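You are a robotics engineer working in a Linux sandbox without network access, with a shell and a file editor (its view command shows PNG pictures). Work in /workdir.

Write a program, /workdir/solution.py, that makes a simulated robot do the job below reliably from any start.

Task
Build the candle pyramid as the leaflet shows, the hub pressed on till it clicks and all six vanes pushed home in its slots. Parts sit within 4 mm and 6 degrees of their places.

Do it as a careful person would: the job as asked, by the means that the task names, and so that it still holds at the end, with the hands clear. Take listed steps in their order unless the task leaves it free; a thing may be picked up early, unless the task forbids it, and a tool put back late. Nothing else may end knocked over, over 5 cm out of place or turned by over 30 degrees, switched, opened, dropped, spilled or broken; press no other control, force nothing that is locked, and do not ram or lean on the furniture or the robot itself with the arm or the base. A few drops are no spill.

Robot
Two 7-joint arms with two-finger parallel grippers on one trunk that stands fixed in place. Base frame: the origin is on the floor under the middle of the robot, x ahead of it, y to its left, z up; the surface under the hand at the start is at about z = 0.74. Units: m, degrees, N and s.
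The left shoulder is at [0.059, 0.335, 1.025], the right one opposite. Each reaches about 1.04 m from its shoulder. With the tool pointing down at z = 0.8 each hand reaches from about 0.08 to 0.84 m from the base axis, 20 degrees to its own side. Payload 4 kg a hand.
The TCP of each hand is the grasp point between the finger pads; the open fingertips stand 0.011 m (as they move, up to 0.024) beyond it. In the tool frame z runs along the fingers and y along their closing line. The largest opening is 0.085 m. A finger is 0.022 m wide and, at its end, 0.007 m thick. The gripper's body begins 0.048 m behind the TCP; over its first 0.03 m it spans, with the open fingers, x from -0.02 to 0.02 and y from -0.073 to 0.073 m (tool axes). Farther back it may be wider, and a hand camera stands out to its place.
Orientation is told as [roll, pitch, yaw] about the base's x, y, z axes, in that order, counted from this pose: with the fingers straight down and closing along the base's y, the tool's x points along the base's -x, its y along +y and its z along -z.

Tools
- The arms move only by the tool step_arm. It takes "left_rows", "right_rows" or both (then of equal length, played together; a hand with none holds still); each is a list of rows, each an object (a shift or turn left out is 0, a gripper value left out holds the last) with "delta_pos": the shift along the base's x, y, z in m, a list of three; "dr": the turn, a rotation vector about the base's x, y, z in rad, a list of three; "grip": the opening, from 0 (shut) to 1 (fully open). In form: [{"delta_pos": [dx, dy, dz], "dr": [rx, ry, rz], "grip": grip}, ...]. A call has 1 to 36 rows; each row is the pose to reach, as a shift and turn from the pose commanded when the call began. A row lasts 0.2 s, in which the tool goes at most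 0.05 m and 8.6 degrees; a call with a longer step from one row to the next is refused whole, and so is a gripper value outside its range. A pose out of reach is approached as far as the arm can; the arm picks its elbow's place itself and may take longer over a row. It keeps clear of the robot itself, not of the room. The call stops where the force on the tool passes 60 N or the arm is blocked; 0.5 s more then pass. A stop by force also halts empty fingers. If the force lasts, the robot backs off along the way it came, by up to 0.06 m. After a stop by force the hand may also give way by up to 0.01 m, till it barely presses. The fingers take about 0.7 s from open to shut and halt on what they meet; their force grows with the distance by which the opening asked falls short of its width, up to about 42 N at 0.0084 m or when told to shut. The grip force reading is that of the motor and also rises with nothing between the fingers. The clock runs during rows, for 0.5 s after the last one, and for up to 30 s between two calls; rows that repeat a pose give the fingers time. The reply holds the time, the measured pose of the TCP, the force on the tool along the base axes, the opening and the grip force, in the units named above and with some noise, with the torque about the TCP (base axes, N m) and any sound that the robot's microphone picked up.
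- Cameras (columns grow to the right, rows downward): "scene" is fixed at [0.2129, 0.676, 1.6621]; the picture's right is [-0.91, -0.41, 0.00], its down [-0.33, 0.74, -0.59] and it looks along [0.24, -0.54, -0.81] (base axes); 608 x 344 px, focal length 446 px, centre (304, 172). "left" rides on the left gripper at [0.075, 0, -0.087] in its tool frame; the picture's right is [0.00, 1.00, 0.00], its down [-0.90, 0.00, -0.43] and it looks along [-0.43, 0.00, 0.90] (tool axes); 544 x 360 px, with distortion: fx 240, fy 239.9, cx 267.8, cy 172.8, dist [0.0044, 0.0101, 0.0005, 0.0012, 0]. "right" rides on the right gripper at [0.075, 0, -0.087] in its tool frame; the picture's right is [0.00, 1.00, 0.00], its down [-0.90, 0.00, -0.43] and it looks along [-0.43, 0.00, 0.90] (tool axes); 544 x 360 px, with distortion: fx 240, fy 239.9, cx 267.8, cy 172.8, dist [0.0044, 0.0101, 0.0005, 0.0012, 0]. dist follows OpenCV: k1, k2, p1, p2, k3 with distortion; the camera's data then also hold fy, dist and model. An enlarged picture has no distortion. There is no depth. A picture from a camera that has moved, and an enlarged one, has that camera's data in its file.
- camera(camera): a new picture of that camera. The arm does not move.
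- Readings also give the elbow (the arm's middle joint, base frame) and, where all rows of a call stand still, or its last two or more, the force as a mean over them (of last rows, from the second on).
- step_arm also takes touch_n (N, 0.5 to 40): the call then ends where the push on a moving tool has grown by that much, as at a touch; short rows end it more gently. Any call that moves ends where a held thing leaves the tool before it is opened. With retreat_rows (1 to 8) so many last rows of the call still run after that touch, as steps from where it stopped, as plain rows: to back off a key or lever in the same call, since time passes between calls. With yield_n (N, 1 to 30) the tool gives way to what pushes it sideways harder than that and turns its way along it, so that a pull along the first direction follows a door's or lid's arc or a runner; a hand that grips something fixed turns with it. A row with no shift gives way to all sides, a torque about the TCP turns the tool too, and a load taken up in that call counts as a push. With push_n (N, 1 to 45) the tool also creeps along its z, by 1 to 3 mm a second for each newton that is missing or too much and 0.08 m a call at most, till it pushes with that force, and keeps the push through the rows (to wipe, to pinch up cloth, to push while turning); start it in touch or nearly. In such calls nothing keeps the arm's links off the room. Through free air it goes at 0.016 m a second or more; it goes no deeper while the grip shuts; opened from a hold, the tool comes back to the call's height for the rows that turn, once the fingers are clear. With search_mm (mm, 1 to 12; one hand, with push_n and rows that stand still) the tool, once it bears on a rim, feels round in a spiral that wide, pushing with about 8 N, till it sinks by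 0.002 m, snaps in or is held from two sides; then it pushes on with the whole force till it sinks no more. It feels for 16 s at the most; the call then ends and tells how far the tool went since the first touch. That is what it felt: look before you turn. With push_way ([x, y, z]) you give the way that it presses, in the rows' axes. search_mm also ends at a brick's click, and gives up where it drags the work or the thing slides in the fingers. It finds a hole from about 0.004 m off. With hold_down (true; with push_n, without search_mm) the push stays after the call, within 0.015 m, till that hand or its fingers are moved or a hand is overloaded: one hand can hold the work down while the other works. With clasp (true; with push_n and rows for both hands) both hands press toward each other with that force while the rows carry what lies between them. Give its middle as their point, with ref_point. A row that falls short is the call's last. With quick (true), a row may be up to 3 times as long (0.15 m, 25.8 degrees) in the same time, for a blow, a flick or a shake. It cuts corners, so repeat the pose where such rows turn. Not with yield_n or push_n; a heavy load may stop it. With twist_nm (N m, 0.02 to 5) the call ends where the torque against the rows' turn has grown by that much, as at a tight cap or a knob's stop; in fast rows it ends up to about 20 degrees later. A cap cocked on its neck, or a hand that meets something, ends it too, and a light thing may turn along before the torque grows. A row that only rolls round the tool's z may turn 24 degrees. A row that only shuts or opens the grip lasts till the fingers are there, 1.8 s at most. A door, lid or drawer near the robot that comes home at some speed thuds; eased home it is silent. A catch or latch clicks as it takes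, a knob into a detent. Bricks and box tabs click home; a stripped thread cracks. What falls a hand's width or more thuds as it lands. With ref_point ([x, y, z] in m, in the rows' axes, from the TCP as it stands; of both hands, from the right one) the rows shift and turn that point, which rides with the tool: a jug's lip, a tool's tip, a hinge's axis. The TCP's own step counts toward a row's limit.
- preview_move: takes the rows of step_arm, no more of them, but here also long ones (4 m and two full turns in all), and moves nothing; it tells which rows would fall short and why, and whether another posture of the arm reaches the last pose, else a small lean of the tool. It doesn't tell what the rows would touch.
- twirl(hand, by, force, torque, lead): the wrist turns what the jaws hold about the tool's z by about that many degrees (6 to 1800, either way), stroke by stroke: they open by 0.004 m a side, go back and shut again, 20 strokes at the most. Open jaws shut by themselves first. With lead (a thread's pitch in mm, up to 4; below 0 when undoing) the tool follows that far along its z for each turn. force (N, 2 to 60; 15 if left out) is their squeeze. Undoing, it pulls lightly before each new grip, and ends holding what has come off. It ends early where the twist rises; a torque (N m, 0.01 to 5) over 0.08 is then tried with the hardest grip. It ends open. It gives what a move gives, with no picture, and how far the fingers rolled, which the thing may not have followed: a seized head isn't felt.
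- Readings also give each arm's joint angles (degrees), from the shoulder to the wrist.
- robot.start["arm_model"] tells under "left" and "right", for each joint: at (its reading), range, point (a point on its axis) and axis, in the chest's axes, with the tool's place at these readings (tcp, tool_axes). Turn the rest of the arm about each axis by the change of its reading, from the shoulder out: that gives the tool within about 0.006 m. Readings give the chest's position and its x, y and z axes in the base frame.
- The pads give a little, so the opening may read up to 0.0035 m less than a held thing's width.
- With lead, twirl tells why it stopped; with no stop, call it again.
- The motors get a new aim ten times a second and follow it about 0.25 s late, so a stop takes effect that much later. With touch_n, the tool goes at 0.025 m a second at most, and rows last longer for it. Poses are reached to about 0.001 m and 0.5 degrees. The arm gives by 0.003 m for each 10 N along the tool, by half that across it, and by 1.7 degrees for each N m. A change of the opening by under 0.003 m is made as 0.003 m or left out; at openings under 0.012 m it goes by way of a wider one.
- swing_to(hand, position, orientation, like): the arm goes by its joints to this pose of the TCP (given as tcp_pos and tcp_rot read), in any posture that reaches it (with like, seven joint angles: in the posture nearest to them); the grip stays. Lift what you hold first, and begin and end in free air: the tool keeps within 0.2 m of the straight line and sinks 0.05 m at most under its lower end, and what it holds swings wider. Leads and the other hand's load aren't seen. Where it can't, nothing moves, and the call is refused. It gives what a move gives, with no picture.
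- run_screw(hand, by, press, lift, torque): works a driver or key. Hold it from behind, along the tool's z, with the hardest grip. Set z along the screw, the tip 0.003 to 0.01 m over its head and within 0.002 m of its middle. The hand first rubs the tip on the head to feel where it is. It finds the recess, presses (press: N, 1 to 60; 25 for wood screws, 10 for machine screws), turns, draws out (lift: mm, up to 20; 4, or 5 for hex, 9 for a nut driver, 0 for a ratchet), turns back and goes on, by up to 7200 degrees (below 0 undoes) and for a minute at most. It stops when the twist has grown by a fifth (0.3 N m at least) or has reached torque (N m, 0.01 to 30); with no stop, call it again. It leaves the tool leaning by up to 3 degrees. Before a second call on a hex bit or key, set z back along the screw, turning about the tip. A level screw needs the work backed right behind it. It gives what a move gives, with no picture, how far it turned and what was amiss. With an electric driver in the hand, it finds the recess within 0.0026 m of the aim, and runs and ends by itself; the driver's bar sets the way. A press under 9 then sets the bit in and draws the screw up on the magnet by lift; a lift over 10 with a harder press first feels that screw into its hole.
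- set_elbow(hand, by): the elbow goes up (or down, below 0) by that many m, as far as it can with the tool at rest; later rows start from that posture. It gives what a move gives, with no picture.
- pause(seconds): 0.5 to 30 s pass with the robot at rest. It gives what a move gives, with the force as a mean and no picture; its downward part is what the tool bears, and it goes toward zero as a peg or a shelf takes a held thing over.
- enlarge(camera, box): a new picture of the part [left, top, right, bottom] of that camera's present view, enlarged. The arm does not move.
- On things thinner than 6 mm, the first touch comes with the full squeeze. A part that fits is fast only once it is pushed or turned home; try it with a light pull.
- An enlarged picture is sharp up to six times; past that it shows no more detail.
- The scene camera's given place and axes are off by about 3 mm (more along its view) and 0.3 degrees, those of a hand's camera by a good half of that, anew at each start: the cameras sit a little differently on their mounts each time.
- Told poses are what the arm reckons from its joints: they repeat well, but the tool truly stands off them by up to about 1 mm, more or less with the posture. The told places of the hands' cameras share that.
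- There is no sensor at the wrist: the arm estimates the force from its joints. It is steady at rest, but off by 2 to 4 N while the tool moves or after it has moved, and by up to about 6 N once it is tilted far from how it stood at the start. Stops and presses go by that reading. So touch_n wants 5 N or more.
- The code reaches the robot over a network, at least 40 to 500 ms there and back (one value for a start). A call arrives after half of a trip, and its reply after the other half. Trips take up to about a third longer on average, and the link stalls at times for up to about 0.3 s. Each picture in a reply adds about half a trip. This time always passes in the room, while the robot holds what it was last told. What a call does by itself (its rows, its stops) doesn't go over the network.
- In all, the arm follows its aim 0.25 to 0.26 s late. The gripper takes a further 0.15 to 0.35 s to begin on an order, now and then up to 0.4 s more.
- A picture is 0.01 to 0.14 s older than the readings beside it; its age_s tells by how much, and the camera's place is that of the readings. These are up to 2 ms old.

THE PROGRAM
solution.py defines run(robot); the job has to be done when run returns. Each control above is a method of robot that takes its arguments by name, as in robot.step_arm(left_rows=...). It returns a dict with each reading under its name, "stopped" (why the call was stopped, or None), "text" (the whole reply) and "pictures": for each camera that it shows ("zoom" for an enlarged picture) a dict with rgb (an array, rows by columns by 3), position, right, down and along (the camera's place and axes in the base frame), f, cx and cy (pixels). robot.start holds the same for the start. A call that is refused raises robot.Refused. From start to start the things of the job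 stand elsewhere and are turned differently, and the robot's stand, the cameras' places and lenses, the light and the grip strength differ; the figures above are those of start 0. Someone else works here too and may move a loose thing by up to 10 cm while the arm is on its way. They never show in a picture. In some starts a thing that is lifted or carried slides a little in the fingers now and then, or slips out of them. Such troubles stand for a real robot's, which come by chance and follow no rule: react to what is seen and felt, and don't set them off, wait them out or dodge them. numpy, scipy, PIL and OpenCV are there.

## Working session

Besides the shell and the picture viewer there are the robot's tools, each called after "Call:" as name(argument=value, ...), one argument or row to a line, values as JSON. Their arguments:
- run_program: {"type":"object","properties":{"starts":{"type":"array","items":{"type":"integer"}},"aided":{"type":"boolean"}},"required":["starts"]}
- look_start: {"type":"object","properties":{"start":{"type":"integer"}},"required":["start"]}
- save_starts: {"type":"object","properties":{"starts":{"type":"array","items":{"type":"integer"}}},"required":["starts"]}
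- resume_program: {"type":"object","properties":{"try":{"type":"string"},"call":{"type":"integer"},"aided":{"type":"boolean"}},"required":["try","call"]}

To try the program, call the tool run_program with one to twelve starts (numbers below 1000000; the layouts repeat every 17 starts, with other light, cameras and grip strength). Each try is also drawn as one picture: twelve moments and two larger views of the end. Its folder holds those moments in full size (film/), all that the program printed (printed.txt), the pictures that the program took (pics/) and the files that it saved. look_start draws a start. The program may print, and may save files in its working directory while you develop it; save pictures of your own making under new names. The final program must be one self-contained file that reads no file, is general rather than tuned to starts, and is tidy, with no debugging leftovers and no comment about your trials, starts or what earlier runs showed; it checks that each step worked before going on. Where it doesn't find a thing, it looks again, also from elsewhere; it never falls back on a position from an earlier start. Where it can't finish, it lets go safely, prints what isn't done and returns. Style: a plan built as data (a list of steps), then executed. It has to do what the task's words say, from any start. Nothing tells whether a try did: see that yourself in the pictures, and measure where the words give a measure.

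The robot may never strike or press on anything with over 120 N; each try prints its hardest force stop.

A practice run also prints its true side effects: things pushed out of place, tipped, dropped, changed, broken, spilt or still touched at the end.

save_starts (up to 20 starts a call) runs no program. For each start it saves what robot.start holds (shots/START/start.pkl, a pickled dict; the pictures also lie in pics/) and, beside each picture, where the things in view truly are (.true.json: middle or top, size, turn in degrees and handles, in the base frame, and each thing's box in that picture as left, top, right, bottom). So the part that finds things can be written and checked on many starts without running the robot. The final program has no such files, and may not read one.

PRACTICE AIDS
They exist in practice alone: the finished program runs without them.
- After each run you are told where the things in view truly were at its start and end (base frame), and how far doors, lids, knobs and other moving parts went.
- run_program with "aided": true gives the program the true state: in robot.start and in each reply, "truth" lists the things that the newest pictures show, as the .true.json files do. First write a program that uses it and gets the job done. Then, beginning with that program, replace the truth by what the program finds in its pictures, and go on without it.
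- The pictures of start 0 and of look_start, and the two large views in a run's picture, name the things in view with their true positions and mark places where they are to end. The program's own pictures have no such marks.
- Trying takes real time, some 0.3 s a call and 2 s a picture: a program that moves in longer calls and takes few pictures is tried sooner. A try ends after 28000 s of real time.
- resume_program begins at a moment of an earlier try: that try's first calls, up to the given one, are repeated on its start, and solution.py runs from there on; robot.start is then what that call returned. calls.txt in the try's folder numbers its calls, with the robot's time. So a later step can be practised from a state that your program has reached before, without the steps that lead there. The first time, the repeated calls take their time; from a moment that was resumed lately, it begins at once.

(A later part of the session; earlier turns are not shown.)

```bash
cd /workdir && wc -l src/*.py dev/*.py && ls runs
```

```text
   298 src/s1_geometry.py
   124 src/s2_shapes.py
   224 src/s3_fit.py
   208 src/s4_search.py
   247 src/s5_arms.py
   276 src/s6_cell.py
   246 src/s7_plan.py
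   491 src/s8_job.py
    40 dev/base.py
    11 dev/dbg.py
    15 dev/dbg2.py
    13 dev/ds.py
    65 dev/e3.py
    27 dev/e4.py
    27 dev/e5.py
    59 dev/fake.py
    17 dev/fake0.py
    39 dev/kin0.py
    41 dev/lib.py
    38 dev/meas.py
     9 dev/o2.py
    10 dev/o3.py
    13 dev/o4.py
     8 dev/o5.py
    25 dev/ov.py
    14 dev/p1.py
    15 dev/p2.py
     4 dev/prof.py
    16 dev/r1.py
    22 dev/r2.py
    29 dev/r3.py
    19 dev/r4.py
    35 dev/refine.py
    14 dev/s1.py
    14 dev/s2.py
    12 dev/s3.py
    22 dev/sm.py
    25 dev/st.py
    13 dev/t1.py
    13 dev/t10.py
    11 dev/t11.py
     5 dev/t12.py
    47 dev/t2.py
    27 dev/t3.py
     9 dev/t4.py
    32 dev/t5.py
    26 dev/t6.py
    27 dev/t7.py
     7 dev/t8.py
     6 dev/t9.py
    10 dev/vt.py
   106 dev/wrap.py
     9 dev/x1.py
    41 dev/x2.py
    38 dev/x3.py
    35 dev/x4.py
     7 dev/x5.py
    18 dev/x6.py
  3299 total
002_start6
003_start0
004_start0
005_start2
005_start3
005_start4
005_start6
005_start7
005_start8
006_start0
007_start1
007_start10
007_start5
007_start9
008_start17
008_start18
008_start19
008_start20
008_start21
008_start22
008_start23
008_start24
008_start25
009_start0
009_start23
010_start0
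010_start23
011_start0
011_start18
011_start21
012_start0
012_start1
013_start0
014_start0
015_start0
016_start0
017_start0
018_start0
019_start0
020_start11
020_start12
020_start13
020_start14
020_start15
020_start16
020_start2
020_start3
021_start15
```

```bash
cd /workdir && cat src/s8_job.py
```

```text
# ---------------------------------------------------------------- building

PATIENCE = 7
# How far to the side of a slot's measured middle the tang is tried, one after the other.
PROBES = np.array([0, 1.2, -1.2, 0, 2.2, -2.2]) * MM


class Handler(Planner):
    """Picks parts up, carries them and lets them go."""

    def holder(self):
        return next((arm for arm in self.arms if arm.held), None)

    def fetch(self, step):
        """Picks up a part for the step, a stray one first, and returns the arm that holds it."""
        parts = [thing for thing in self.things if thing.kind == step.kind and not thing.built]
        for part in parts:
            if not part.sure:
                self.inspect(part)
        parts = [part for part in parts if not part.host] or parts
        for planner in (self.direct_plans, self.relay_plans, self.shift_plans):
            plans = [plan for arm in self.arms for plan in itertools.islice(planner(arm, step, parts), 2)]
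            if plans:
                _, arm, part, grasp = min(plans, key=lambda plan: plan[0])
                self.park(self.other(arm))
                self.grasp(arm, part, grasp)
                self.slide(arm, moved(arm.pose, UP * LIFT), stride=0.008)
                self.check_hold(arm)
                return arm if planner == self.direct_plans else self.hand_over(arm, step)
        parts[0].sure = False
        raise Trouble(f"no grasp of the {step.kind} is free")

    def grasp(self, arm, part, grasp):
        self.set_fingers(arm, grasp.width + grasp.room)
        self.travel(arm, backed(part.pose @ grasp.pose, APPROACH))
        loose = freedom([2.5, 2.5, 1], [2, 2, 2], shift(*part.middle()))
        part.sure = self.measure(part, [self.look(arm, part.corners())], loose, 0.007)
        if not part.sure:
            (part.host or part).sure = False
            raise Trouble(f"the {part.kind} is not where it was")
        tool = part.pose @ grasp.pose
        self.slide(arm, backed(tool, 0.6 * APPROACH))
        if self.slide(arm, tool, touch_n=10) and length(arm.pose[:3, 3] - tool[:3, 3]) > 0.003:
            part.sure = False
            self.slide(arm, backed(tool, APPROACH))
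            raise Trouble(f"something is in the way of the fingers at the {part.kind}")
        self.set_fingers(arm, 0)
        arm.held, arm.grip, arm.width, part.host = part, inverse(grasp.pose), grasp.width, None
        self.check_hold(arm)

    @staticmethod
    def holds(arm):
        return max(arm.width - 0.009, 0.0012) < arm.opening < arm.width + 0.006

    def check_hold(self, arm):
        if not self.holds(arm):
            raise Trouble(f"the {arm.held.kind} is not in the fingers")

    def let_go(self, arm):
        """Opens the fingers a little and draws them back."""
        arm.held = None
        self.set_fingers(arm, arm.opening + ROOM_TO_LET_GO)
        self.slide(arm, backed(arm.pose, APPROACH))

    def find_in_hand(self, arm, views):
        """Measures how the held part sits in the fingers, in which it may have slid or swung."""
        part, pads = arm.held, backed(arm.pose, -0.012)
        slips = [moved(pads @ turn("y", swing) @ inverse(pads) @ part.pose, -UP * slip * MM)
                 for swing, slip in itertools.product(sorted(range(-45, 46, 9), key=abs), (0, 9, 18))]
        if not self.measure(part, views, freedom([2.5, 0.5, 2.5], [1.5, 4, 2], pads), 0.007, slips):
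            raise Trouble(f"the {part.kind} is not seen in the fingers")

    def hand_over(self, giver, step):
        """Passes the held part to the other hand and returns that arm, or else lays it down for a new grasp."""
        part, taker = giver.held, self.other(giver)
        self.park(taker)
        self.find_in_hand(giver, [self.look(giver, part.corners())])
        meeting = self.meeting(giver, step, part, Grasp(inverse(giver.grip), giver.width), giver.pose, giver.joints)
        if not meeting:
            self.set_down(giver)
            raise Trouble(f"the {part.kind} has to be grasped anew")
        self.play(giver, meeting[1])
        self.check_hold(giver)
        self.find_in_hand(giver, [self.look(giver, part.corners())])
        self.grasp(taker, part, meeting[0])
        self.let_go(giver)
        self.park(giver)
        return taker

    def go_to_seat(self, arm, step, seats, things):
        """Carries the held part in front of the best of the seats, and returns that."""
        grasp = Grasp(inverse(arm.grip), arm.width)
        way = self.way_to_seat(arm, step, grasp, seats, things, arm.pose, arm.joints, self.other(arm).body())
        if not way:
            raise Stuck(f"there is no free way for the {step.kind}")
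        self.play(arm, way[1])
        self.check_hold(arm)
        return way[0]

    def bring(self, arm, step, seats, things, sight):
        """Goes in front of a seat and sights it, anew if the part turns out to have slid, and returns the seat."""
        for _ in range(4):
            seat, grip = self.go_to_seat(arm, step, seats, things), arm.grip
            sight(seat)
            by, rotation = between(grip, arm.grip)
            if length(by) < 0.006 and length(rotation) < 0.07:
                return seat
        raise Trouble(f"the {step.kind} keeps sliding in the fingers")

    def set_down(self, arm):
        """Lays the held part on a free place of the table."""
        part = arm.held
        place = self.go_to_seat(arm, Step(part.kind, None, [], 0.01, 0), self.spare_places(part), self.without(part))
        self.slide(arm, place @ inverse(arm.grip), stride=0.005, touch_n=6)
        part.sure = False
        self.let_go(arm)


class Stacker(Handler):
    """Builds in the parts that go in from above."""

    @staticmethod
    def play_of(host):
        if host.kind == "base":
            return freedom([2, 2, 0.5], [0.1, 0.1, 1], host.pose)
        return freedom([1, 1, 0.5], [2, 2, 5], host.pose)

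    def true_up(self, turntable):
        """Measures how the turntable is turned and how it leans."""
        views, start = self.look_round(turntable, 0.005), aligned(turntable.pose, UP)
        match = fit_turned("turntable", start, views, lambda pose: self.play_of(turntable), self.without(turntable), 0.006)
        if match.quality < SEEN:
            self.first("base").sure = False
            raise Trouble("the turntable is not where it was")
        self.relocate(turntable, match.pose)
        cross = self.first("cross")
        if cross.built:
            self.measure(cross, views, freedom([1, 1, 1], [0.5, 0.5, 1], cross.pose))

    def sight(self, arm, host, seat, twice):
        """Measures the held part and what takes it in one picture, and in one of the other hand's where that helps."""
        part, base = arm.held, self.first("base")
        around = carry(host.pose @ seat, [(x, y, 0.01) for x, y in ring(0.04 if part.shape.reach < 0.05 else 0.08, 8)])
        views = [self.look(arm, np.r_[part.corners(), around])]
        if twice or abs(unit(views[0].camera[:3, 3] - part.middle()) @ part.pose[:3, 2]) > 0.9:
            views = self.peer(self.other(arm), part, 0.04, views)
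            self.park(self.other(arm))
        self.find_in_hand(arm, views)
        if part.kind == "hub":
            cross = self.first("cross")
            match = fit(cross.shape, cross.pose, views, freedom([2, 2, 0.5], [0.3, 0.3, 1], cross.pose), self.without(cross))
            base.sure = match.quality >= SEEN
            self.relocate(base, moved(base.pose, base.sure * (match.pose - cross.pose)[:3, 3]))
        else:
            base.sure = self.measure(host, views, self.play_of(host))
        if not base.sure:
            raise Trouble(f"the {host.kind} is not where it was")

    def thread(self, arm, tool):
        """Slips the cross over the tip of the shaft and leads it down to the posts."""
        turntable, cross = self.first("turntable"), arm.held
        self.measure(turntable, [self.look(arm, turntable.corners())], self.play_of(turntable))
        tip = carry(turntable.pose, UP * SHAFT_TOP * MM)
        over = moved(tool, tip - carry(tool @ arm.grip, cross.shape.middle) + UP * CROSS_TOP * MM / 2)
        self.slide(arm, moved(over, UP * 0.004))
        return not (self.slide(arm, moved(over, -UP * 0.008), stride=0.003, touch_n=6)
                    or self.slide(arm, moved(tool, UP * 0.016), stride=0.005, touch_n=8))

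    def lower(self, arm, step, seat, feel):
        """Lowers the held part into its seat, feeling round for it if asked, and tells whether it got there."""
        tool = self.seat_pose(step, seat) @ inverse(arm.grip)
        if step.kind != "cross":
            self.steer(arm, moved(tool, UP * (step.depth + 0.004)))
        elif not self.thread(arm, tool):
            return False
        self.heard = ""
        self.slide(arm, moved(tool, UP * (-0.006 if step.force else 0.0005)), stride=0.003, touch_n=8)
        self.check_hold(arm)
        note("touch", step.kind, (arm.pose[:3, 3] - tool[:3, 3]) / MM)
        if feel and (arm.pose - tool)[2, 3] > 0.006:
            self.step({arm: [arm.pose] * 8}, push_n=10, push_way=[0, 0, -1], search_mm=3)
        if (arm.pose - tool)[2, 3] > 0.006:
            return False
        place = arm.pose
        for force in (20, 28, 36, 45, 45) if step.kind == "hub" else [step.force] * (step.force > 0):
            if "snap" not in self.heard:
                self.step({arm: [moved(place, UP * (arm.pose - place)[2, 3])] * 8}, push_n=force, push_way=[0, 0, -1])
                note("pushed", step.kind, force, (arm.pose[:3, 3] - tool[:3, 3]) / MM, self.heard)
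        self.slide(arm, moved(place, UP * (arm.pose - place)[2, 3]))
        if step.kind == "hub" and "snap" not in self.heard:
            self.flaws.append("the hub's click")
        return step.kind == "hub" or (arm.pose - tool)[2, 3] < 0.0035

    def build_in(self, arm, step):
        """Sets the held part into a seat from above, lets go, and checks that it sits there."""
        part, host = arm.held, self.first(step.host)
        for attempt in range(4):
            seat = self.bring(arm, step, *self.choices(step, part), lambda seat: self.sight(arm, host, seat, attempt % 2))
            if self.lower(arm, step, seat, feel=attempt > 0):
                views = [self.look(arm, part.corners())]
                if not step.force:
                    self.measure(part, views, freedom([1.5] * 3, [1.5, 6, 1.5], backed(arm.pose, -0.012)), 0.007)
                if step.force or length((part.pose - host.pose @ seat)[:3, 3]) < 0.0035:
                    break
            self.slide(arm, moved(arm.pose, UP * (step.depth + HOVER - (part.pose - host.pose @ seat)[2, 3])), stride=0.008)
        else:
            raise Trouble(f"the {step.kind} does not go into its seat")
        self.let_go(arm)
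        views.append(self.look(arm, part.corners()))
        part.pose = host.pose @ seat
        loose = freedom([0.7, 0.7, 2], [1.5, 1.5, 2], part.pose)
        part.sure = self.measure(part, views[1:], loose) or self.measure(part, self.look_round(part, 0.01), loose)
        note("left at", show(inverse(host.pose @ seat) @ part.pose))
        if not part.sure:
            raise Trouble(f"the {step.kind} does not sit in its seat")
        part.host, part.built = host, True


class Builder(Stacker):
    """Fits the vanes, works through the plan, and sets right what goes wrong."""

    def __init__(self, robot):
        super().__init__(robot)
        self.anchor, self.flaws = None, []

    def gauge_rotor(self, arm):
        """Measures the hub with the vanes that it has, however it has turned."""
        hub, *vanes = self.rotor()
        blades = [solid for vane in vanes for solid in vane_solids(inverse(hub.pose) @ vane.pose)]
        shape, others = Shape(hub.shape.solids + blades, hub.shape.marks), self.without(hub, *vanes)
        views = [self.look(arm, carry(hub.pose, [(x, y, 0.013) for x, y in ring(0.12 if vanes else 0.04, 12)]))]
        centred = fit(hub.shape, hub.pose, views, freedom([2, 2, 0.5], [0.5, 0.5, 1], hub.pose), others, 0.006)
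        if centred.quality < SEEN:
            self.first("base").sure = False
            raise Trouble("the hub is not where it was")
        shape = shape if vanes else TURNS["hub"][0]
        loose = freedom([0.5] * 3, [0.5, 0.5, 2.5], centred.pose)
        best = None
        for yaw in sorted(np.arange(-180, 180, 6) if vanes else np.arange(-30, 30, 6), key=abs):
            match = fit(shape, centred.pose @ turn("z", yaw), views, loose, others, 0.007 if vanes else 0.003)
            best = match if not best or match.quality > best.quality + 0.02 else best
            if vanes and best.quality > 0.55:
                break
        self.turn_rotor_to(best.pose)

    def turn_rotor_to(self, pose):
        """Moves the hub in the model, and turns the turntable along."""
        hub, turntable = self.first("hub"), self.first("turntable")
        self.relocate(turntable, turntable.pose @ turn("z", heading(pose[:3, 0]) - heading(hub.pose[:3, 0])))
        self.relocate(hub, pose)

    def take_knob(self, arm, yaw):
        """Brings the open fingers round the hub's knob."""
        self.set_fingers(arm, KNOB.width + ROOM_TO_GRASP)
        self.travel(arm, backed(self.on_knob(yaw), 0.06))
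        self.gauge_rotor(arm)
        self.slide(arm, backed(self.on_knob(yaw), 0.03))
        if self.slide(arm, self.on_knob(yaw), touch_n=8) and (arm.pose - self.on_knob(yaw))[2, 3] > 0.003:
            raise Trouble("something is in the way of the fingers at the hub")

    def turn_rotor(self, arm, degrees):
        """Turns the hub by its knob, stroke by stroke, and leaves the open fingers as they stood."""
        rest, strokes = arm.pose, int(np.ceil(abs(degrees) / 65)) * (abs(degrees) > 3)
        for _ in range(strokes):
            stroke = UP * np.radians(degrees / strokes)
            first, last = moved(rest, 0, -stroke), rest
            if not self.can_follow(arm, arm.joints, [rest, first]):
                first, last = rest, moved(rest, 0, stroke)
            self.slide(arm, first, stride=0.04)
            self.set_fingers(arm, KNOB.width - 0.003)
            self.slide(arm, last, stride=0.03)
            self.turn_rotor_to(moved(self.first("hub").pose, 0, stroke))
            self.set_fingers(arm, KNOB.width + ROOM_TO_LET_GO)
        self.slide(arm, rest, stride=0.04)

    def sight_hub(self, vane):
        """Measures the hub in a picture of each hand, and returns these."""
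        hub = self.first("hub")
        views = [self.look(arm, np.r_[hub.corners(), vane.corners()]) for arm in self.arms]
        if not self.measure(hub, views, freedom([2, 2, 1], [1, 1, 3], hub.pose), 0.007):
            raise Trouble("the hub is not where it was")
        return views

    def standing_out(self, vane, seat):
        """Measures how far a vane that is at its slot, or in it, is from home."""
        views, home = self.sight_hub(vane), self.first("hub").pose @ seat
        match = max((fit(vane.shape, pose, views, freedom([2.5, 1, 1], [2, 3, 3], pose @ shift(0.01)), self.without(vane), 0.01)
                     for pose in (home @ shift(out * MM) for out in (0, 6, 12, 18))), key=lambda match: match.quality)
        if match.quality < SEEN:
            raise Trouble("the vane is not at its slot")
        self.relocate(vane, match.pose)
        note("vane rel", (inverse(home) @ vane.pose)[:3, 3] / MM, np.degrees(between(np.eye(4), inverse(home) @ vane.pose)[1]), "%.2f" % match.quality)
        return (inverse(home) @ vane.pose)[0, 3]

    def press(self, arm, goal, way, limit):
        """Drives a hand toward the goal till it pushes that hard, while the other one keeps the hub in its place.

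        Both arms give under the push, so they are steered against that, and are then let back together.
        """
        holder, calm = self.other(arm), arm.force
        rest, given = holder.pose, {hand: np.zeros(6) for hand in self.arms}
        for _ in range(24):
            target, yielded = moved(goal, (holder.pose - rest)[:3, 3]), (holder.pose - self.anchor)[:3, 3] @ way
            left, push = (target - arm.pose)[:3, 3] @ way, (calm - arm.force) @ way
            note("press", "%.1f mm %.1f N" % (left / MM, push), "side %.1f" % length(np.cross(calm - arm.force, way)), "hub", (holder.pose - self.anchor)[:3, 3] / MM)
            if left < 0.001 or push > limit:
                break
            brace = moved(rest, (holder.pose - rest)[:3, 3] - way * yielded)
            aims = {arm: moved(target, -way * max(left - 0.003, 0)), holder: brace if yielded > 0.0007 else holder.pose}
            if self.step({hand: [aim] * 2 for hand, aim in aims.items()})["stopped"]:
                break
            for hand, aim in aims.items():
                given[hand] += np.concatenate(between(hand.pose, aim))
        if push > 4:
            shares = np.linspace(0.2, 1, 5)
            self.step({hand: [moved(hand.pose, *np.split(-given[hand] * share, 2)) for share in shares] for hand in self.arms})
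        note("eased", arm.force - calm, holder.force, (holder.pose - self.anchor)[:3, 3] / MM)

    def find_slot(self, arm, step, seat):
        """Feels for the slot with the held vane under a light push, and returns how far from home it is then."""
        vane, out = arm.held, self.way_out(step, seat)
        try:
            for aside in PROBES:
                front = seat @ shift(step.depth + 0.0025, 0, aside)
                for _ in range(3):
                    if length((vane.pose - self.seat_pose(step, front))[:3, 3]) > 0.0008:
                        self.steer(arm, self.seat_pose(step, front) @ inverse(arm.grip))
                        self.find_in_hand(arm, self.sight_hub(vane))
                note("TRY", aside / MM, (inverse(self.seat_pose(step, seat)) @ vane.pose)[:3, 3] / MM)
                self.press(arm, self.seat_pose(step, front) @ shift(-0.011) @ inverse(arm.grip), -out, 10)
                self.check_hold(arm)
                left = self.standing_out(vane, seat)
                if left < step.depth - 0.0035:
                    return left
            raise Trouble("the vane does not go into its slot")
        except Trouble:
            self.slide(arm, moved(arm.pose, out * 0.025))
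            raise

    def push_home(self, arm, step, seat, left):
        """Pushes the vane on as far as the grip bears, and then by its end with the shut fingertips."""
        vane, out, tool = arm.held, self.way_out(step, seat), inverse(arm.grip)
        pusher = moved(tool, np.array([VANE_LENGTH * MM, 0, 0]) - carry(tool, np.array([9.5, 3.5, 22.5]) * MM))
        self.press(arm, moved(arm.pose, -out * (left + 0.004)), -out, 29)
        arm.held = None
        self.set_fingers(arm, arm.width + ROOM_TO_LET_GO)
        self.slide(arm, moved(arm.pose, out * 0.065))
        try:
            for force in (step.force, step.force + 6, step.force + 6, None):
                left = self.standing_out(vane, seat)
                if left < (0.0006 if force == step.force else 0.0012) or not force:
                    break
                self.set_fingers(arm, 0)
                self.slide(arm, vane.pose @ shift(0.008) @ pusher)
                self.slide(arm, vane.pose @ shift(-0.004) @ pusher, stride=0.003, touch_n=5)
                self.press(arm, self.seat_pose(step, seat) @ shift(-0.008) @ pusher, -out, force)
                self.slide(arm, moved(arm.pose, out * 0.014))
        except Trouble:
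            self.things.remove(vane)
            raise
        vane.host, vane.built = self.first("hub"), True
        self.flaws += ["a vane's last millimetres"] * int(left > 0.002)

    def slot_in(self, arm, step):
        """One hand turns a free slot toward the other and holds the hub, while that one pushes its vane home."""
        hub, vane, holder = self.first("hub"), arm.held, self.other(arm)
        grasp = Grasp(inverse(arm.grip), arm.width)
        way = self.way_to_seat(arm, step, grasp, *self.choices(step, vane), arm.pose, arm.joints, holder.parked)
        if not way:
            raise Stuck("there is no free way for the vane")
        station = heading(self.way_out(step, way[0]))
        self.take_knob(holder, station + 90)
        turns = [(wrapped(station - heading(self.way_out(step, seat))), seat) for seat in self.free_seats(step)]
        degrees, slot = min(turns, key=lambda option: abs(option[0]))
        self.turn_rotor(holder, degrees)
        self.set_fingers(holder, 0)
        self.anchor = holder.pose
        try:
            self.measure(hub, [self.look(holder, hub.corners())], freedom([1.5, 1.5, 0.5], [0.5, 0.5, 3], hub.pose))
            seat = self.bring(arm, step, [slot @ own for own in SYMMETRIES["vane"]], self.without(vane),
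                              lambda seat: self.find_in_hand(arm, self.sight_hub(vane)))
            self.push_home(arm, step, seat, self.find_slot(arm, step, seat))
        finally:
            self.let_go(holder)

    def line_up(self):
        """Turns the finished rotor till the figures stand in line with two posts, as the leaflet shows them."""
        yaws = np.arange(0, 360, 30)
        holds = np.array([self.on_knob(yaw) for yaw in yaws])
        arm = min(self.arms, key=lambda arm: arm.strain(holds).min())
        self.park(self.other(arm))
        self.take_knob(arm, yaws[arm.strain(holds).argmin()])
        self.turn_rotor(arm, wrapped(heading(self.first("base").pose[:3, 0]) - heading(self.first("turntable").pose[:3, 0]), 90))
        self.let_go(arm)
        self.gauge_rotor(arm)

    def look_over(self):
        """Checks from all round that the parts still sit where they were built in."""
        whole, views = Thing("base", self.first("base").pose, Shape([Lathe("wood", [(0, 110), (230, 120)])])), []
        for arm in self.arms:
            self.park(self.other(arm))
            views = self.peer(arm, whole, 0, self.peer(arm, whole, 0, views))
        self.measure(self.first("turntable"), views, self.play_of(self.first("turntable")))
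        for part in [thing for thing in self.things if thing.kind in ("tree", "skep", "candle", "vane") and views]:
            match = fit(part.shape, part.pose, views, freedom([2] * 3, [2] * 3, part.pose), self.without(part))
            note("audit", part.kind, "%.2f" % match.quality, match.count)
            if match.quality < 0.2 and match.count > 60:
                self.things.remove(part)
                raise Trouble(f"a {part.kind} has left its seat")

    # ---- the whole job

    def to_do(self):
        """The steps of the plan that are not done."""
        built = collections.Counter(thing.kind for thing in self.things if thing.built)
        return [step for k, step in enumerate(PLAN) if [other.kind for other in PLAN[:k]].count(step.kind) >= built[step.kind]]

    def take_stock(self):
        """Looks for the base or a tray that may have been moved, and for the parts that have gone astray."""
        missing = collections.Counter(step.kind for step in PLAN) - collections.Counter(thing.kind for thing in self.things)
        doubtful = [thing for thing in self.things if thing.kind in FURNITURE and not thing.sure]
        views = self.overview() if missing or doubtful else []
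        for thing in doubtful:
            self.locate(thing, views)
        for kind in missing.elements():
            self.spot(kind, views)

    def recover(self, let_down):
        """Strikes a lost part from the model, takes both hands out of the way, and lays a held part down if told to."""
        for arm in self.arms:
            if arm.held:
                self.set_fingers(arm, 0)
                if not self.holds(arm) or self.other(arm).held:
                    part, arm.held = arm.held, None
                    if self.other(arm).held is not part:
                        self.things.remove(part)
        for arm in sorted(self.arms, key=lambda arm: bool(arm.held)):
            if arm.held and let_down:
                self.set_down(arm)
            elif not arm.held and arm.opening < WIDEST - 0.02:
                self.set_fingers(arm, arm.opening + ROOM_TO_LET_GO)
            self.park(arm)

    def carry_out(self, step):
        self.take_stock()
        if step.host == "turntable":
            self.true_up(self.first("turntable"))
        arm = self.holder() or self.fetch(step)
        (self.slot_in if step.host == "hub" else self.build_in)(arm, step)

    def work(self):
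        """Works through the plan till it is done, or till one step has failed too often."""
        failures, trouble = collections.Counter(), None
        while failures[len(self.to_do())] < PATIENCE:
            stage = len(self.to_do())
            self.failures = failures[stage]
            try:
                if trouble:
                    self.recover(let_down=self.failures % 4 == 0)
                if isinstance(trouble, Stuck) and self.holder():
                    self.hand_over(self.holder(), self.to_do()[0])
                trouble = None
                if not self.surveyed:
                    self.survey()
                elif stage:
                    self.carry_out(self.to_do()[0])
                else:
                    self.line_up()
                    self.look_over()
                    return
            except Trouble as latest:
                trouble = latest
                failures[stage] += 1
        print(f"Given up: {trouble}.")

    def finish(self):
        """Leaves the hands empty and clear."""
        for _ in range(3):
            with contextlib.suppress(Trouble):
                return self.recover(let_down=True)


def run(robot):
    builder = Builder(robot)
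    builder.work()
    builder.finish()
    left = collections.Counter(step.kind for step in builder.to_do())
    if left or builder.flaws:
        print("Not done:", ", ".join([f"{count} x {kind}" for kind, count in left.items()] + builder.flaws))
```

```bash
cd /workdir && cat src/s7_plan.py
```

```text
# ---------------------------------------------------------------- grasps and seats

APPROACH, LIFT, HOVER = 0.07, 0.035, 0.02
ROOM_TO_GRASP, ROOM_TO_LET_GO = 0.018, 0.01

Grasp = collections.namedtuple("Grasp", "pose width cost room", defaults=[0.0, ROOM_TO_GRASP])
Step = collections.namedtuple("Step", "kind host seats depth force")


def along_axis(height, width, depth, leans, cost=0.0):
    """Grasps across a round part at a height of its axis, which lies that deep beyond the TCP.

    Those cost more in which the hand's camera sees the part end on.
    """
    return [Grasp(backed(shift(0, 0, height * MM) @ leaning(0, lean), depth * MM), width * MM,
                  cost + abs(lean) / 45 + 1.5 * (15 < lean < 65)) for lean in leans]


def by_faces(x, y, slope, cost=0.0):
    """A grasp of a vane by its faces, from its wide end's side and with the camera toward the tang."""
    pose = shift(x * MM, y * MM, 0) @ turn("z", slope - 90) @ turn("x", -90) @ FINGERS_DOWN
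    return Grasp(backed(pose, 5 * MM), 3 * MM, cost)


SLANTS = (-75, -60, -45, -30, -20, 20, 30, 45, 60, 75)
GRASPS = {
    "turntable": along_axis(165, 6, 10, (0, -20, 20)) + along_axis(120, 6, 14, (-60, -45, 45, 60), 1),
    "tree": along_axis(49, 32, 10, SLANTS) + along_axis(49, 32, 18, SLANTS, 1.5),
    "skep": along_axis(22, 28, 14, SLANTS) + along_axis(22, 28, 18, SLANTS, 0.7),
    "post": along_axis(144, 17, 5, (0,)) + along_axis(110, 14, 21, (-60, 60, 75, 90), 1),
    "candle": along_axis(48, 14, 10, (0, -12, -24, 12)) + along_axis(50, 14, 22, (-75, -60, 60, 75), 1),
    "cross": [Grasp(backed(shift(0, 0, 5.5 * MM) @ leaning(45, 0), depth * MM), 44 * MM, cost)
              for depth, cost in ((13, 0), (18, 1))],
    "hub": along_axis(34.5, 18, 14, (0,)) + along_axis(38, 18, 16, (-60, -45, 45, 60), 1),
    "vane": [by_faces(84, 14, 50), by_faces(86, 13, 38, 0.5), by_faces(82, 14, 62, 0.5)],
}

KNOB = GRASPS["hub"][0]

# Grasps that only serve to lift a part that lies awkwardly, for the other hand or for a better place.
LIFTS = {
    "turntable": along_axis(90, 6, 18, (-90, -70, 70, 90)),
    "tree": along_axis(49, 32, 16, (0, -95, 95, -120, 120)) + along_axis(20, 14, 21, (-105, -85, 85, 105)),
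    "skep": along_axis(22, 28, 17, (0, -95, 95, -120, 120)),
    "post": along_axis(70, 14, 21, (-90, 90)),
    "candle": along_axis(16, 14, 22, (-90, 90)),
    "hub": along_axis(11, 62, 8, (-135, -110, -90, 90, 110, 135, 160, 180)),
    "vane": [Grasp(backed(shift(8 * MM, 0, 0) @ leaning(yaw, 0), 23.5 * MM), 10 * MM) for yaw in (0, 180)],
}

ROUND = [turn("z", yaw) for yaw in range(0, 360, 15)]


def both_ends(poses, height):
    return poses + [pose @ shift(0, 0, height * MM) @ turn("x", 180) for pose in poses]


# The turns that leave the grasped place of a part as it was.
SYMMETRIES = {"post": both_ends(ROUND, POST_LENGTH), "cross": both_ends(ROUND[::6], CROSS_TOP),
              "vane": both_ends(ROUND[:1], 0)}


def round_seats(radius, count, first, height):
    return [shift(x * MM, y * MM, height * MM) for x, y in ring(radius, count, first)]


POST_FOOT = POST_SOCKET_TOP - TENON
FIGURE_SEATS = round_seats(FIGURE_CIRCLE, 2, 0, FIGURE_SOCKET_TOP - PEG)

# The leaflet's steps: the part, what takes it, its seats there, how deep it goes in, and the push that sends it home.
PLAN = [
    Step("turntable", "base", round_seats(0, 1, 0, BEARING_TOP - DISC_LOW), DISC_LOW * MM, 10),
    Step("tree", "turntable", FIGURE_SEATS, PEG * MM, 0),
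    Step("skep", "turntable", FIGURE_SEATS, PEG * MM, 0),
    *4 * [Step("post", "base", round_seats(POST_CIRCLE, 4, 0, POST_FOOT), TENON * MM, 15)],
    Step("cross", "base", round_seats(0, 1, 0, POST_FOOT + POST_LENGTH - TENON), 48 * MM, 15),
    *4 * [Step("candle", "base", round_seats(CUP_CIRCLE, 4, 45, 18), 16 * MM, 10)],
    Step("hub", "turntable", round_seats(0, 1, 0, SHAFT_TOP - 18), 18 * MM, 45),
    *6 * [Step("vane", "hub", [slot_frame(k) @ shift(-SLOT_DEPTH * MM) for k in range(6)], SLOT_DEPTH * MM, 36)],
]


def cheapest_clear(arm, tools, costs, openings, ways_out, things):
    """Yields the indices and costs of tool poses at which the hand is clear, as well as on its ways out."""
    costs = costs + arm.strain(tools)
    order = [k for k in np.argsort(costs) if costs[k] < 12]
    for first in range(0, len(order), 60):
        batch = order[first:first + 60]
        spheres = np.concatenate([placed(np.array([tools[k], *ways_out(k)]), hand_spheres(openings[k])) for k in batch])
        gap = gaps(spheres, things).reshape(len(batch), -1).min(axis=1)
        found = sorted(zip(costs[batch] + 2 * (1 - gap / 0.008).clip(0), batch, gap))
        yield from ((k, cost) for cost, k, room in found if room > 0.0005)


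class Planner(Cell):
    """Chooses grasps, seats and routes."""

    def seat_pose(self, step, seat):
        return self.first(step.host).pose @ seat if step.host else seat

    def spare_places(self, part):
        """Poses in which a part may be laid on the table, well away from all else."""
        spots = np.c_[self.room.corner + self.rng.uniform(0.08, TABLE_SIZE - 0.08, (300, 2)), np.full(300, TABLE + 0.1)]
        others = np.concatenate([carry(thing.pose, thing.shape.surface(0.02)[0]) for thing in self.without(part)])
        free = spots[cdist(spots[:, :2], others[:, :2]).min(axis=1) > part.shape.reach + 0.04][:25]
        poses = []
        for spot, _ in itertools.product(free, range(30)):
            yaw, roll = self.rng.uniform(0, 360, 2)
            pose = turn("y", self.rng.choice(RESTS[part.kind])) @ turn("z", roll)
            pose = turn("z", yaw) @ (turn("x", roll) if part.kind == "vane" else pose)
            poses.append(standing(moved(pose, spot - carry(pose, part.shape.middle)), part.shape, TABLE))
        return poses

    def free_seats(self, step):
        host = self.first(step.host)
        taken = [thing.pose[:3, 3] for thing in self.things if thing.built and thing.host is host and thing.kind != "turntable"]
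        return [seat for seat in step.seats if all(length((host.pose @ seat)[:3, 3] - place) > 0.008 for place in taken)]

    def rotor(self):
        """The hub and the vanes in it."""
        return [self.first("hub")] + [thing for thing in self.things if thing.built and thing.kind == "vane"]

    def on_knob(self, yaw):
        """The pose in which a hand holds the hub with its fingers closing at right angles to that heading."""
        return upright(*self.first("hub").pose[:3, 3], yaw) @ KNOB.pose

    def way_out(self, step, seat):
        """The direction in which a part comes out of its seat."""
        return (self.first("hub").pose @ seat)[:3, 0] if step.host == "hub" else UP

    def placements(self, arm, step, grasp, seats, things):
        """Yields the seats, with their costs, at which the hand is clear while it holds a part so."""
        tools, costs = self.seat_pose(step, np.array(seats)) @ grasp.pose, np.zeros(len(seats))
        if step.host == "hub":
            holds = [self.on_knob(heading(self.way_out(step, seat)) + 90) for seat in seats]
            costs = 0.5 * self.other(arm).strain(np.array(holds))

        def ways_out(k):
            return [moved(tools[k], self.way_out(step, seats[k]) * (step.depth + HOVER) * share) for share in (0.5, 1)] + [
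                backed(tools[k], APPROACH * share) for share in (0.3, 0.6, 1)]

        openings = np.full(len(tools), grasp.width + ROOM_TO_LET_GO)
        for k, cost in cheapest_clear(arm, tools, costs, openings, ways_out, things):
            yield seats[k], cost

    def choices(self, step, part):
        """All ways in which a part may sit, and what is then in the way. The hub can be turned to suit a vane."""
        if step.kind == "vane":
            return [yaw @ step.seats[0] @ own for yaw in ROUND for own in SYMMETRIES["vane"]], self.without(part, *self.rotor())
        turns = {"turntable": ROUND[::6], "hub": ROUND[::4]}.get(step.kind) or SYMMETRIES.get(step.kind, ROUND)
        return [seat @ own for seat in self.free_seats(step) for own in turns], self.without(part)

    def way_to_seat(self, arm, step, grasp, seats, things, start, joints, other):
        """The seat for a part held so, the route to the pose in front of it, and their cost."""
        outline = np.r_[hand_spheres(grasp.width), load_spheres(SHAPES[step.kind], inverse(grasp.pose))]
        for seat, cost in itertools.islice(self.placements(arm, step, grasp, seats, things), 6):
            tool = self.seat_pose(step, seat) @ grasp.pose
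            hover = moved(tool, self.way_out(step, seat) * (step.depth + HOVER))
            route = find_route(arm, start, joints, hover, outline, things, other)
            if route and self.can_follow(arm, route.joints, [hover, tool, backed(tool, APPROACH)]):
                return seat, route, cost + route.cost
        return None

    def can_follow(self, arm, joints, corners):
        """The joint angles after straight moves from corner to corner, if the arm can make them."""
        followed = arm.follow(joints, np.concatenate([path(a, b) for a, b in zip(corners, corners[1:])]))
        return followed if followed and gaps(followed[1], self.things).min() > 0 else None

    def usable(self, arm, step, part):
        """The grasps of a part, each with the cost of building it in so."""
        grasps = []
        for grasp in GRASPS[step.kind]:
            _, cost = next(self.placements(arm, step, grasp, *self.choices(step, part)), (None, 20))
            grasps.append(grasp._replace(cost=grasp.cost + cost))
        return grasps

    def picks(self, arm, parts, grasps):
        """Yields the cost, the part, the grasp and the arm's pose and joint angles for ways to lift one of the parts."""
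        grasps = grasps + [grasp._replace(cost=grasp.cost + 2, room=ROOM_TO_GRASP / 2) for grasp in grasps]
        options = [(part, grasp._replace(pose=own @ grasp.pose))
                   for grasp in grasps for part in parts for own in SYMMETRIES.get(part.kind, ROUND)]
        tools = np.array([part.pose @ grasp.pose for part, grasp in options])
        costs, openings = np.array([(grasp.cost, grasp.width + grasp.room) for _, grasp in options]).T
        costs += self.rng.uniform(0, min(self.failures, 2), len(costs))

        def ways_out(k):
            return [backed(tools[k], APPROACH * share) for share in (0.3, 0.6, 1)] + [moved(tools[k], UP * LIFT)]

        for k, cost in itertools.islice(cheapest_clear(arm, tools, costs, openings, ways_out, self.things), 12):
            near, lifted = backed(tools[k], APPROACH), moved(tools[k], UP * LIFT)
            route = find_route(arm, arm.pose, arm.joints, near, hand_spheres(openings[k]), self.things, self.other(arm).parked)
            after = route and self.can_follow(arm, route.joints, [near, tools[k], lifted])
            if after:
                yield cost + route.cost, *options[k], lifted, after[0]

    def direct_plans(self, arm, step, parts):
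        """Yields ways to grasp one of the parts from which the same hand can build it in."""
        for cost, part, grasp, lifted, joints in self.picks(arm, parts, self.usable(arm, step, parts[0])):
            onward = self.way_to_seat(arm, step, grasp, *self.choices(step, part), lifted, joints, self.other(arm).parked)
            if onward:
                yield cost + onward[2], arm, part, grasp

    def relay_plans(self, arm, step, parts):
        """Yields ways to lift one of the parts from which the other hand can take it over."""
        for cost, part, grasp, lifted, joints in self.picks(arm, parts, GRASPS[step.kind] + LIFTS.get(step.kind, [])):
            meeting = self.meeting(arm, step, part, grasp, lifted, joints)
            if meeting:
                yield cost + meeting[2], arm, part, grasp

    def shift_plans(self, arm, step, parts):
        """Yields ways to lift one of the parts at all."""
        for cost, part, grasp, _, _ in self.picks(arm, parts, GRASPS[step.kind] + LIFTS.get(step.kind, [])):
            yield cost, arm, part, grasp

    def meeting(self, giver, step, part, held, start, joints):
        """The other hand's grasp of a held part, the route to where the hands meet, and their cost."""
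        taker, things, rng = self.other(giver), self.without(part), np.random.default_rng(0)
        in_the_way = placed(held.pose[None], hand_spheres(held.width + ROOM_TO_LET_GO))[0]
        grasps = [grasp._replace(pose=own @ grasp.pose) for grasp in self.usable(taker, step, part) if grasp.cost < 12
                  for own in SYMMETRIES.get(step.kind, ROUND)[::1 if step.kind == "vane" else 3]]
        grasps = [grasp for grasp in grasps if 0.004 < between_bodies(placed(np.array(
            [backed(grasp.pose, APPROACH * share) for share in (0, 0.5, 1)]), hand_spheres(grasp.width + ROOM_TO_GRASP)), in_the_way).min()]
        if not grasps:
            return None
        poses = spins(Rotation.random(3000, rng).as_rotvec())
        poses[:, :3, 3] = rng.uniform([0.35, -0.3, 0.92], [0.6, 0.3, 1.15], (len(poses), 3))
        above_base = np.linalg.norm(poses[:, :2, 3] - self.first("base").pose[:2, 3], axis=1) < 0.2
        costs = np.array([taker.strain(poses @ grasp.pose) + grasp.cost for grasp in grasps])
        totals = costs.min(axis=0) + giver.strain(poses @ held.pose) + above_base + 3 * poses[:, 2, 3]
        outline = np.r_[hand_spheres(held.width), load_spheres(part.shape, inverse(held.pose))]
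        for k in np.argsort(totals)[:10]:
            grasp, offer = grasps[costs[:, k].argmin()], poses[k] @ held.pose
            tool = poses[k] @ grasp.pose
            route = find_route(giver, start, joints, offer, outline, things, taker.parked)
            if not route or gaps(placed(np.array([offer]), outline), things)[0] < 0.02:
                continue
            body = np.r_[placed(offer[None], outline)[0], giver.link_spheres(giver.posture(route.joints)[1][None])[0]]
            way = find_route(taker, taker.park, np.radians(PARK_JOINTS), backed(tool, APPROACH),
                             hand_spheres(grasp.width + ROOM_TO_GRASP), things, body)
            if (way and gaps(placed(tool[None], hand_spheres(WIDEST)), things)[0] > 0.02
                    and self.can_follow(taker, way.joints, [backed(tool, APPROACH), tool])
                    and self.can_follow(giver, route.joints, [offer, backed(offer, APPROACH)])):
                return grasp, route, totals[k] + route.cost + way.cost
        return None
```

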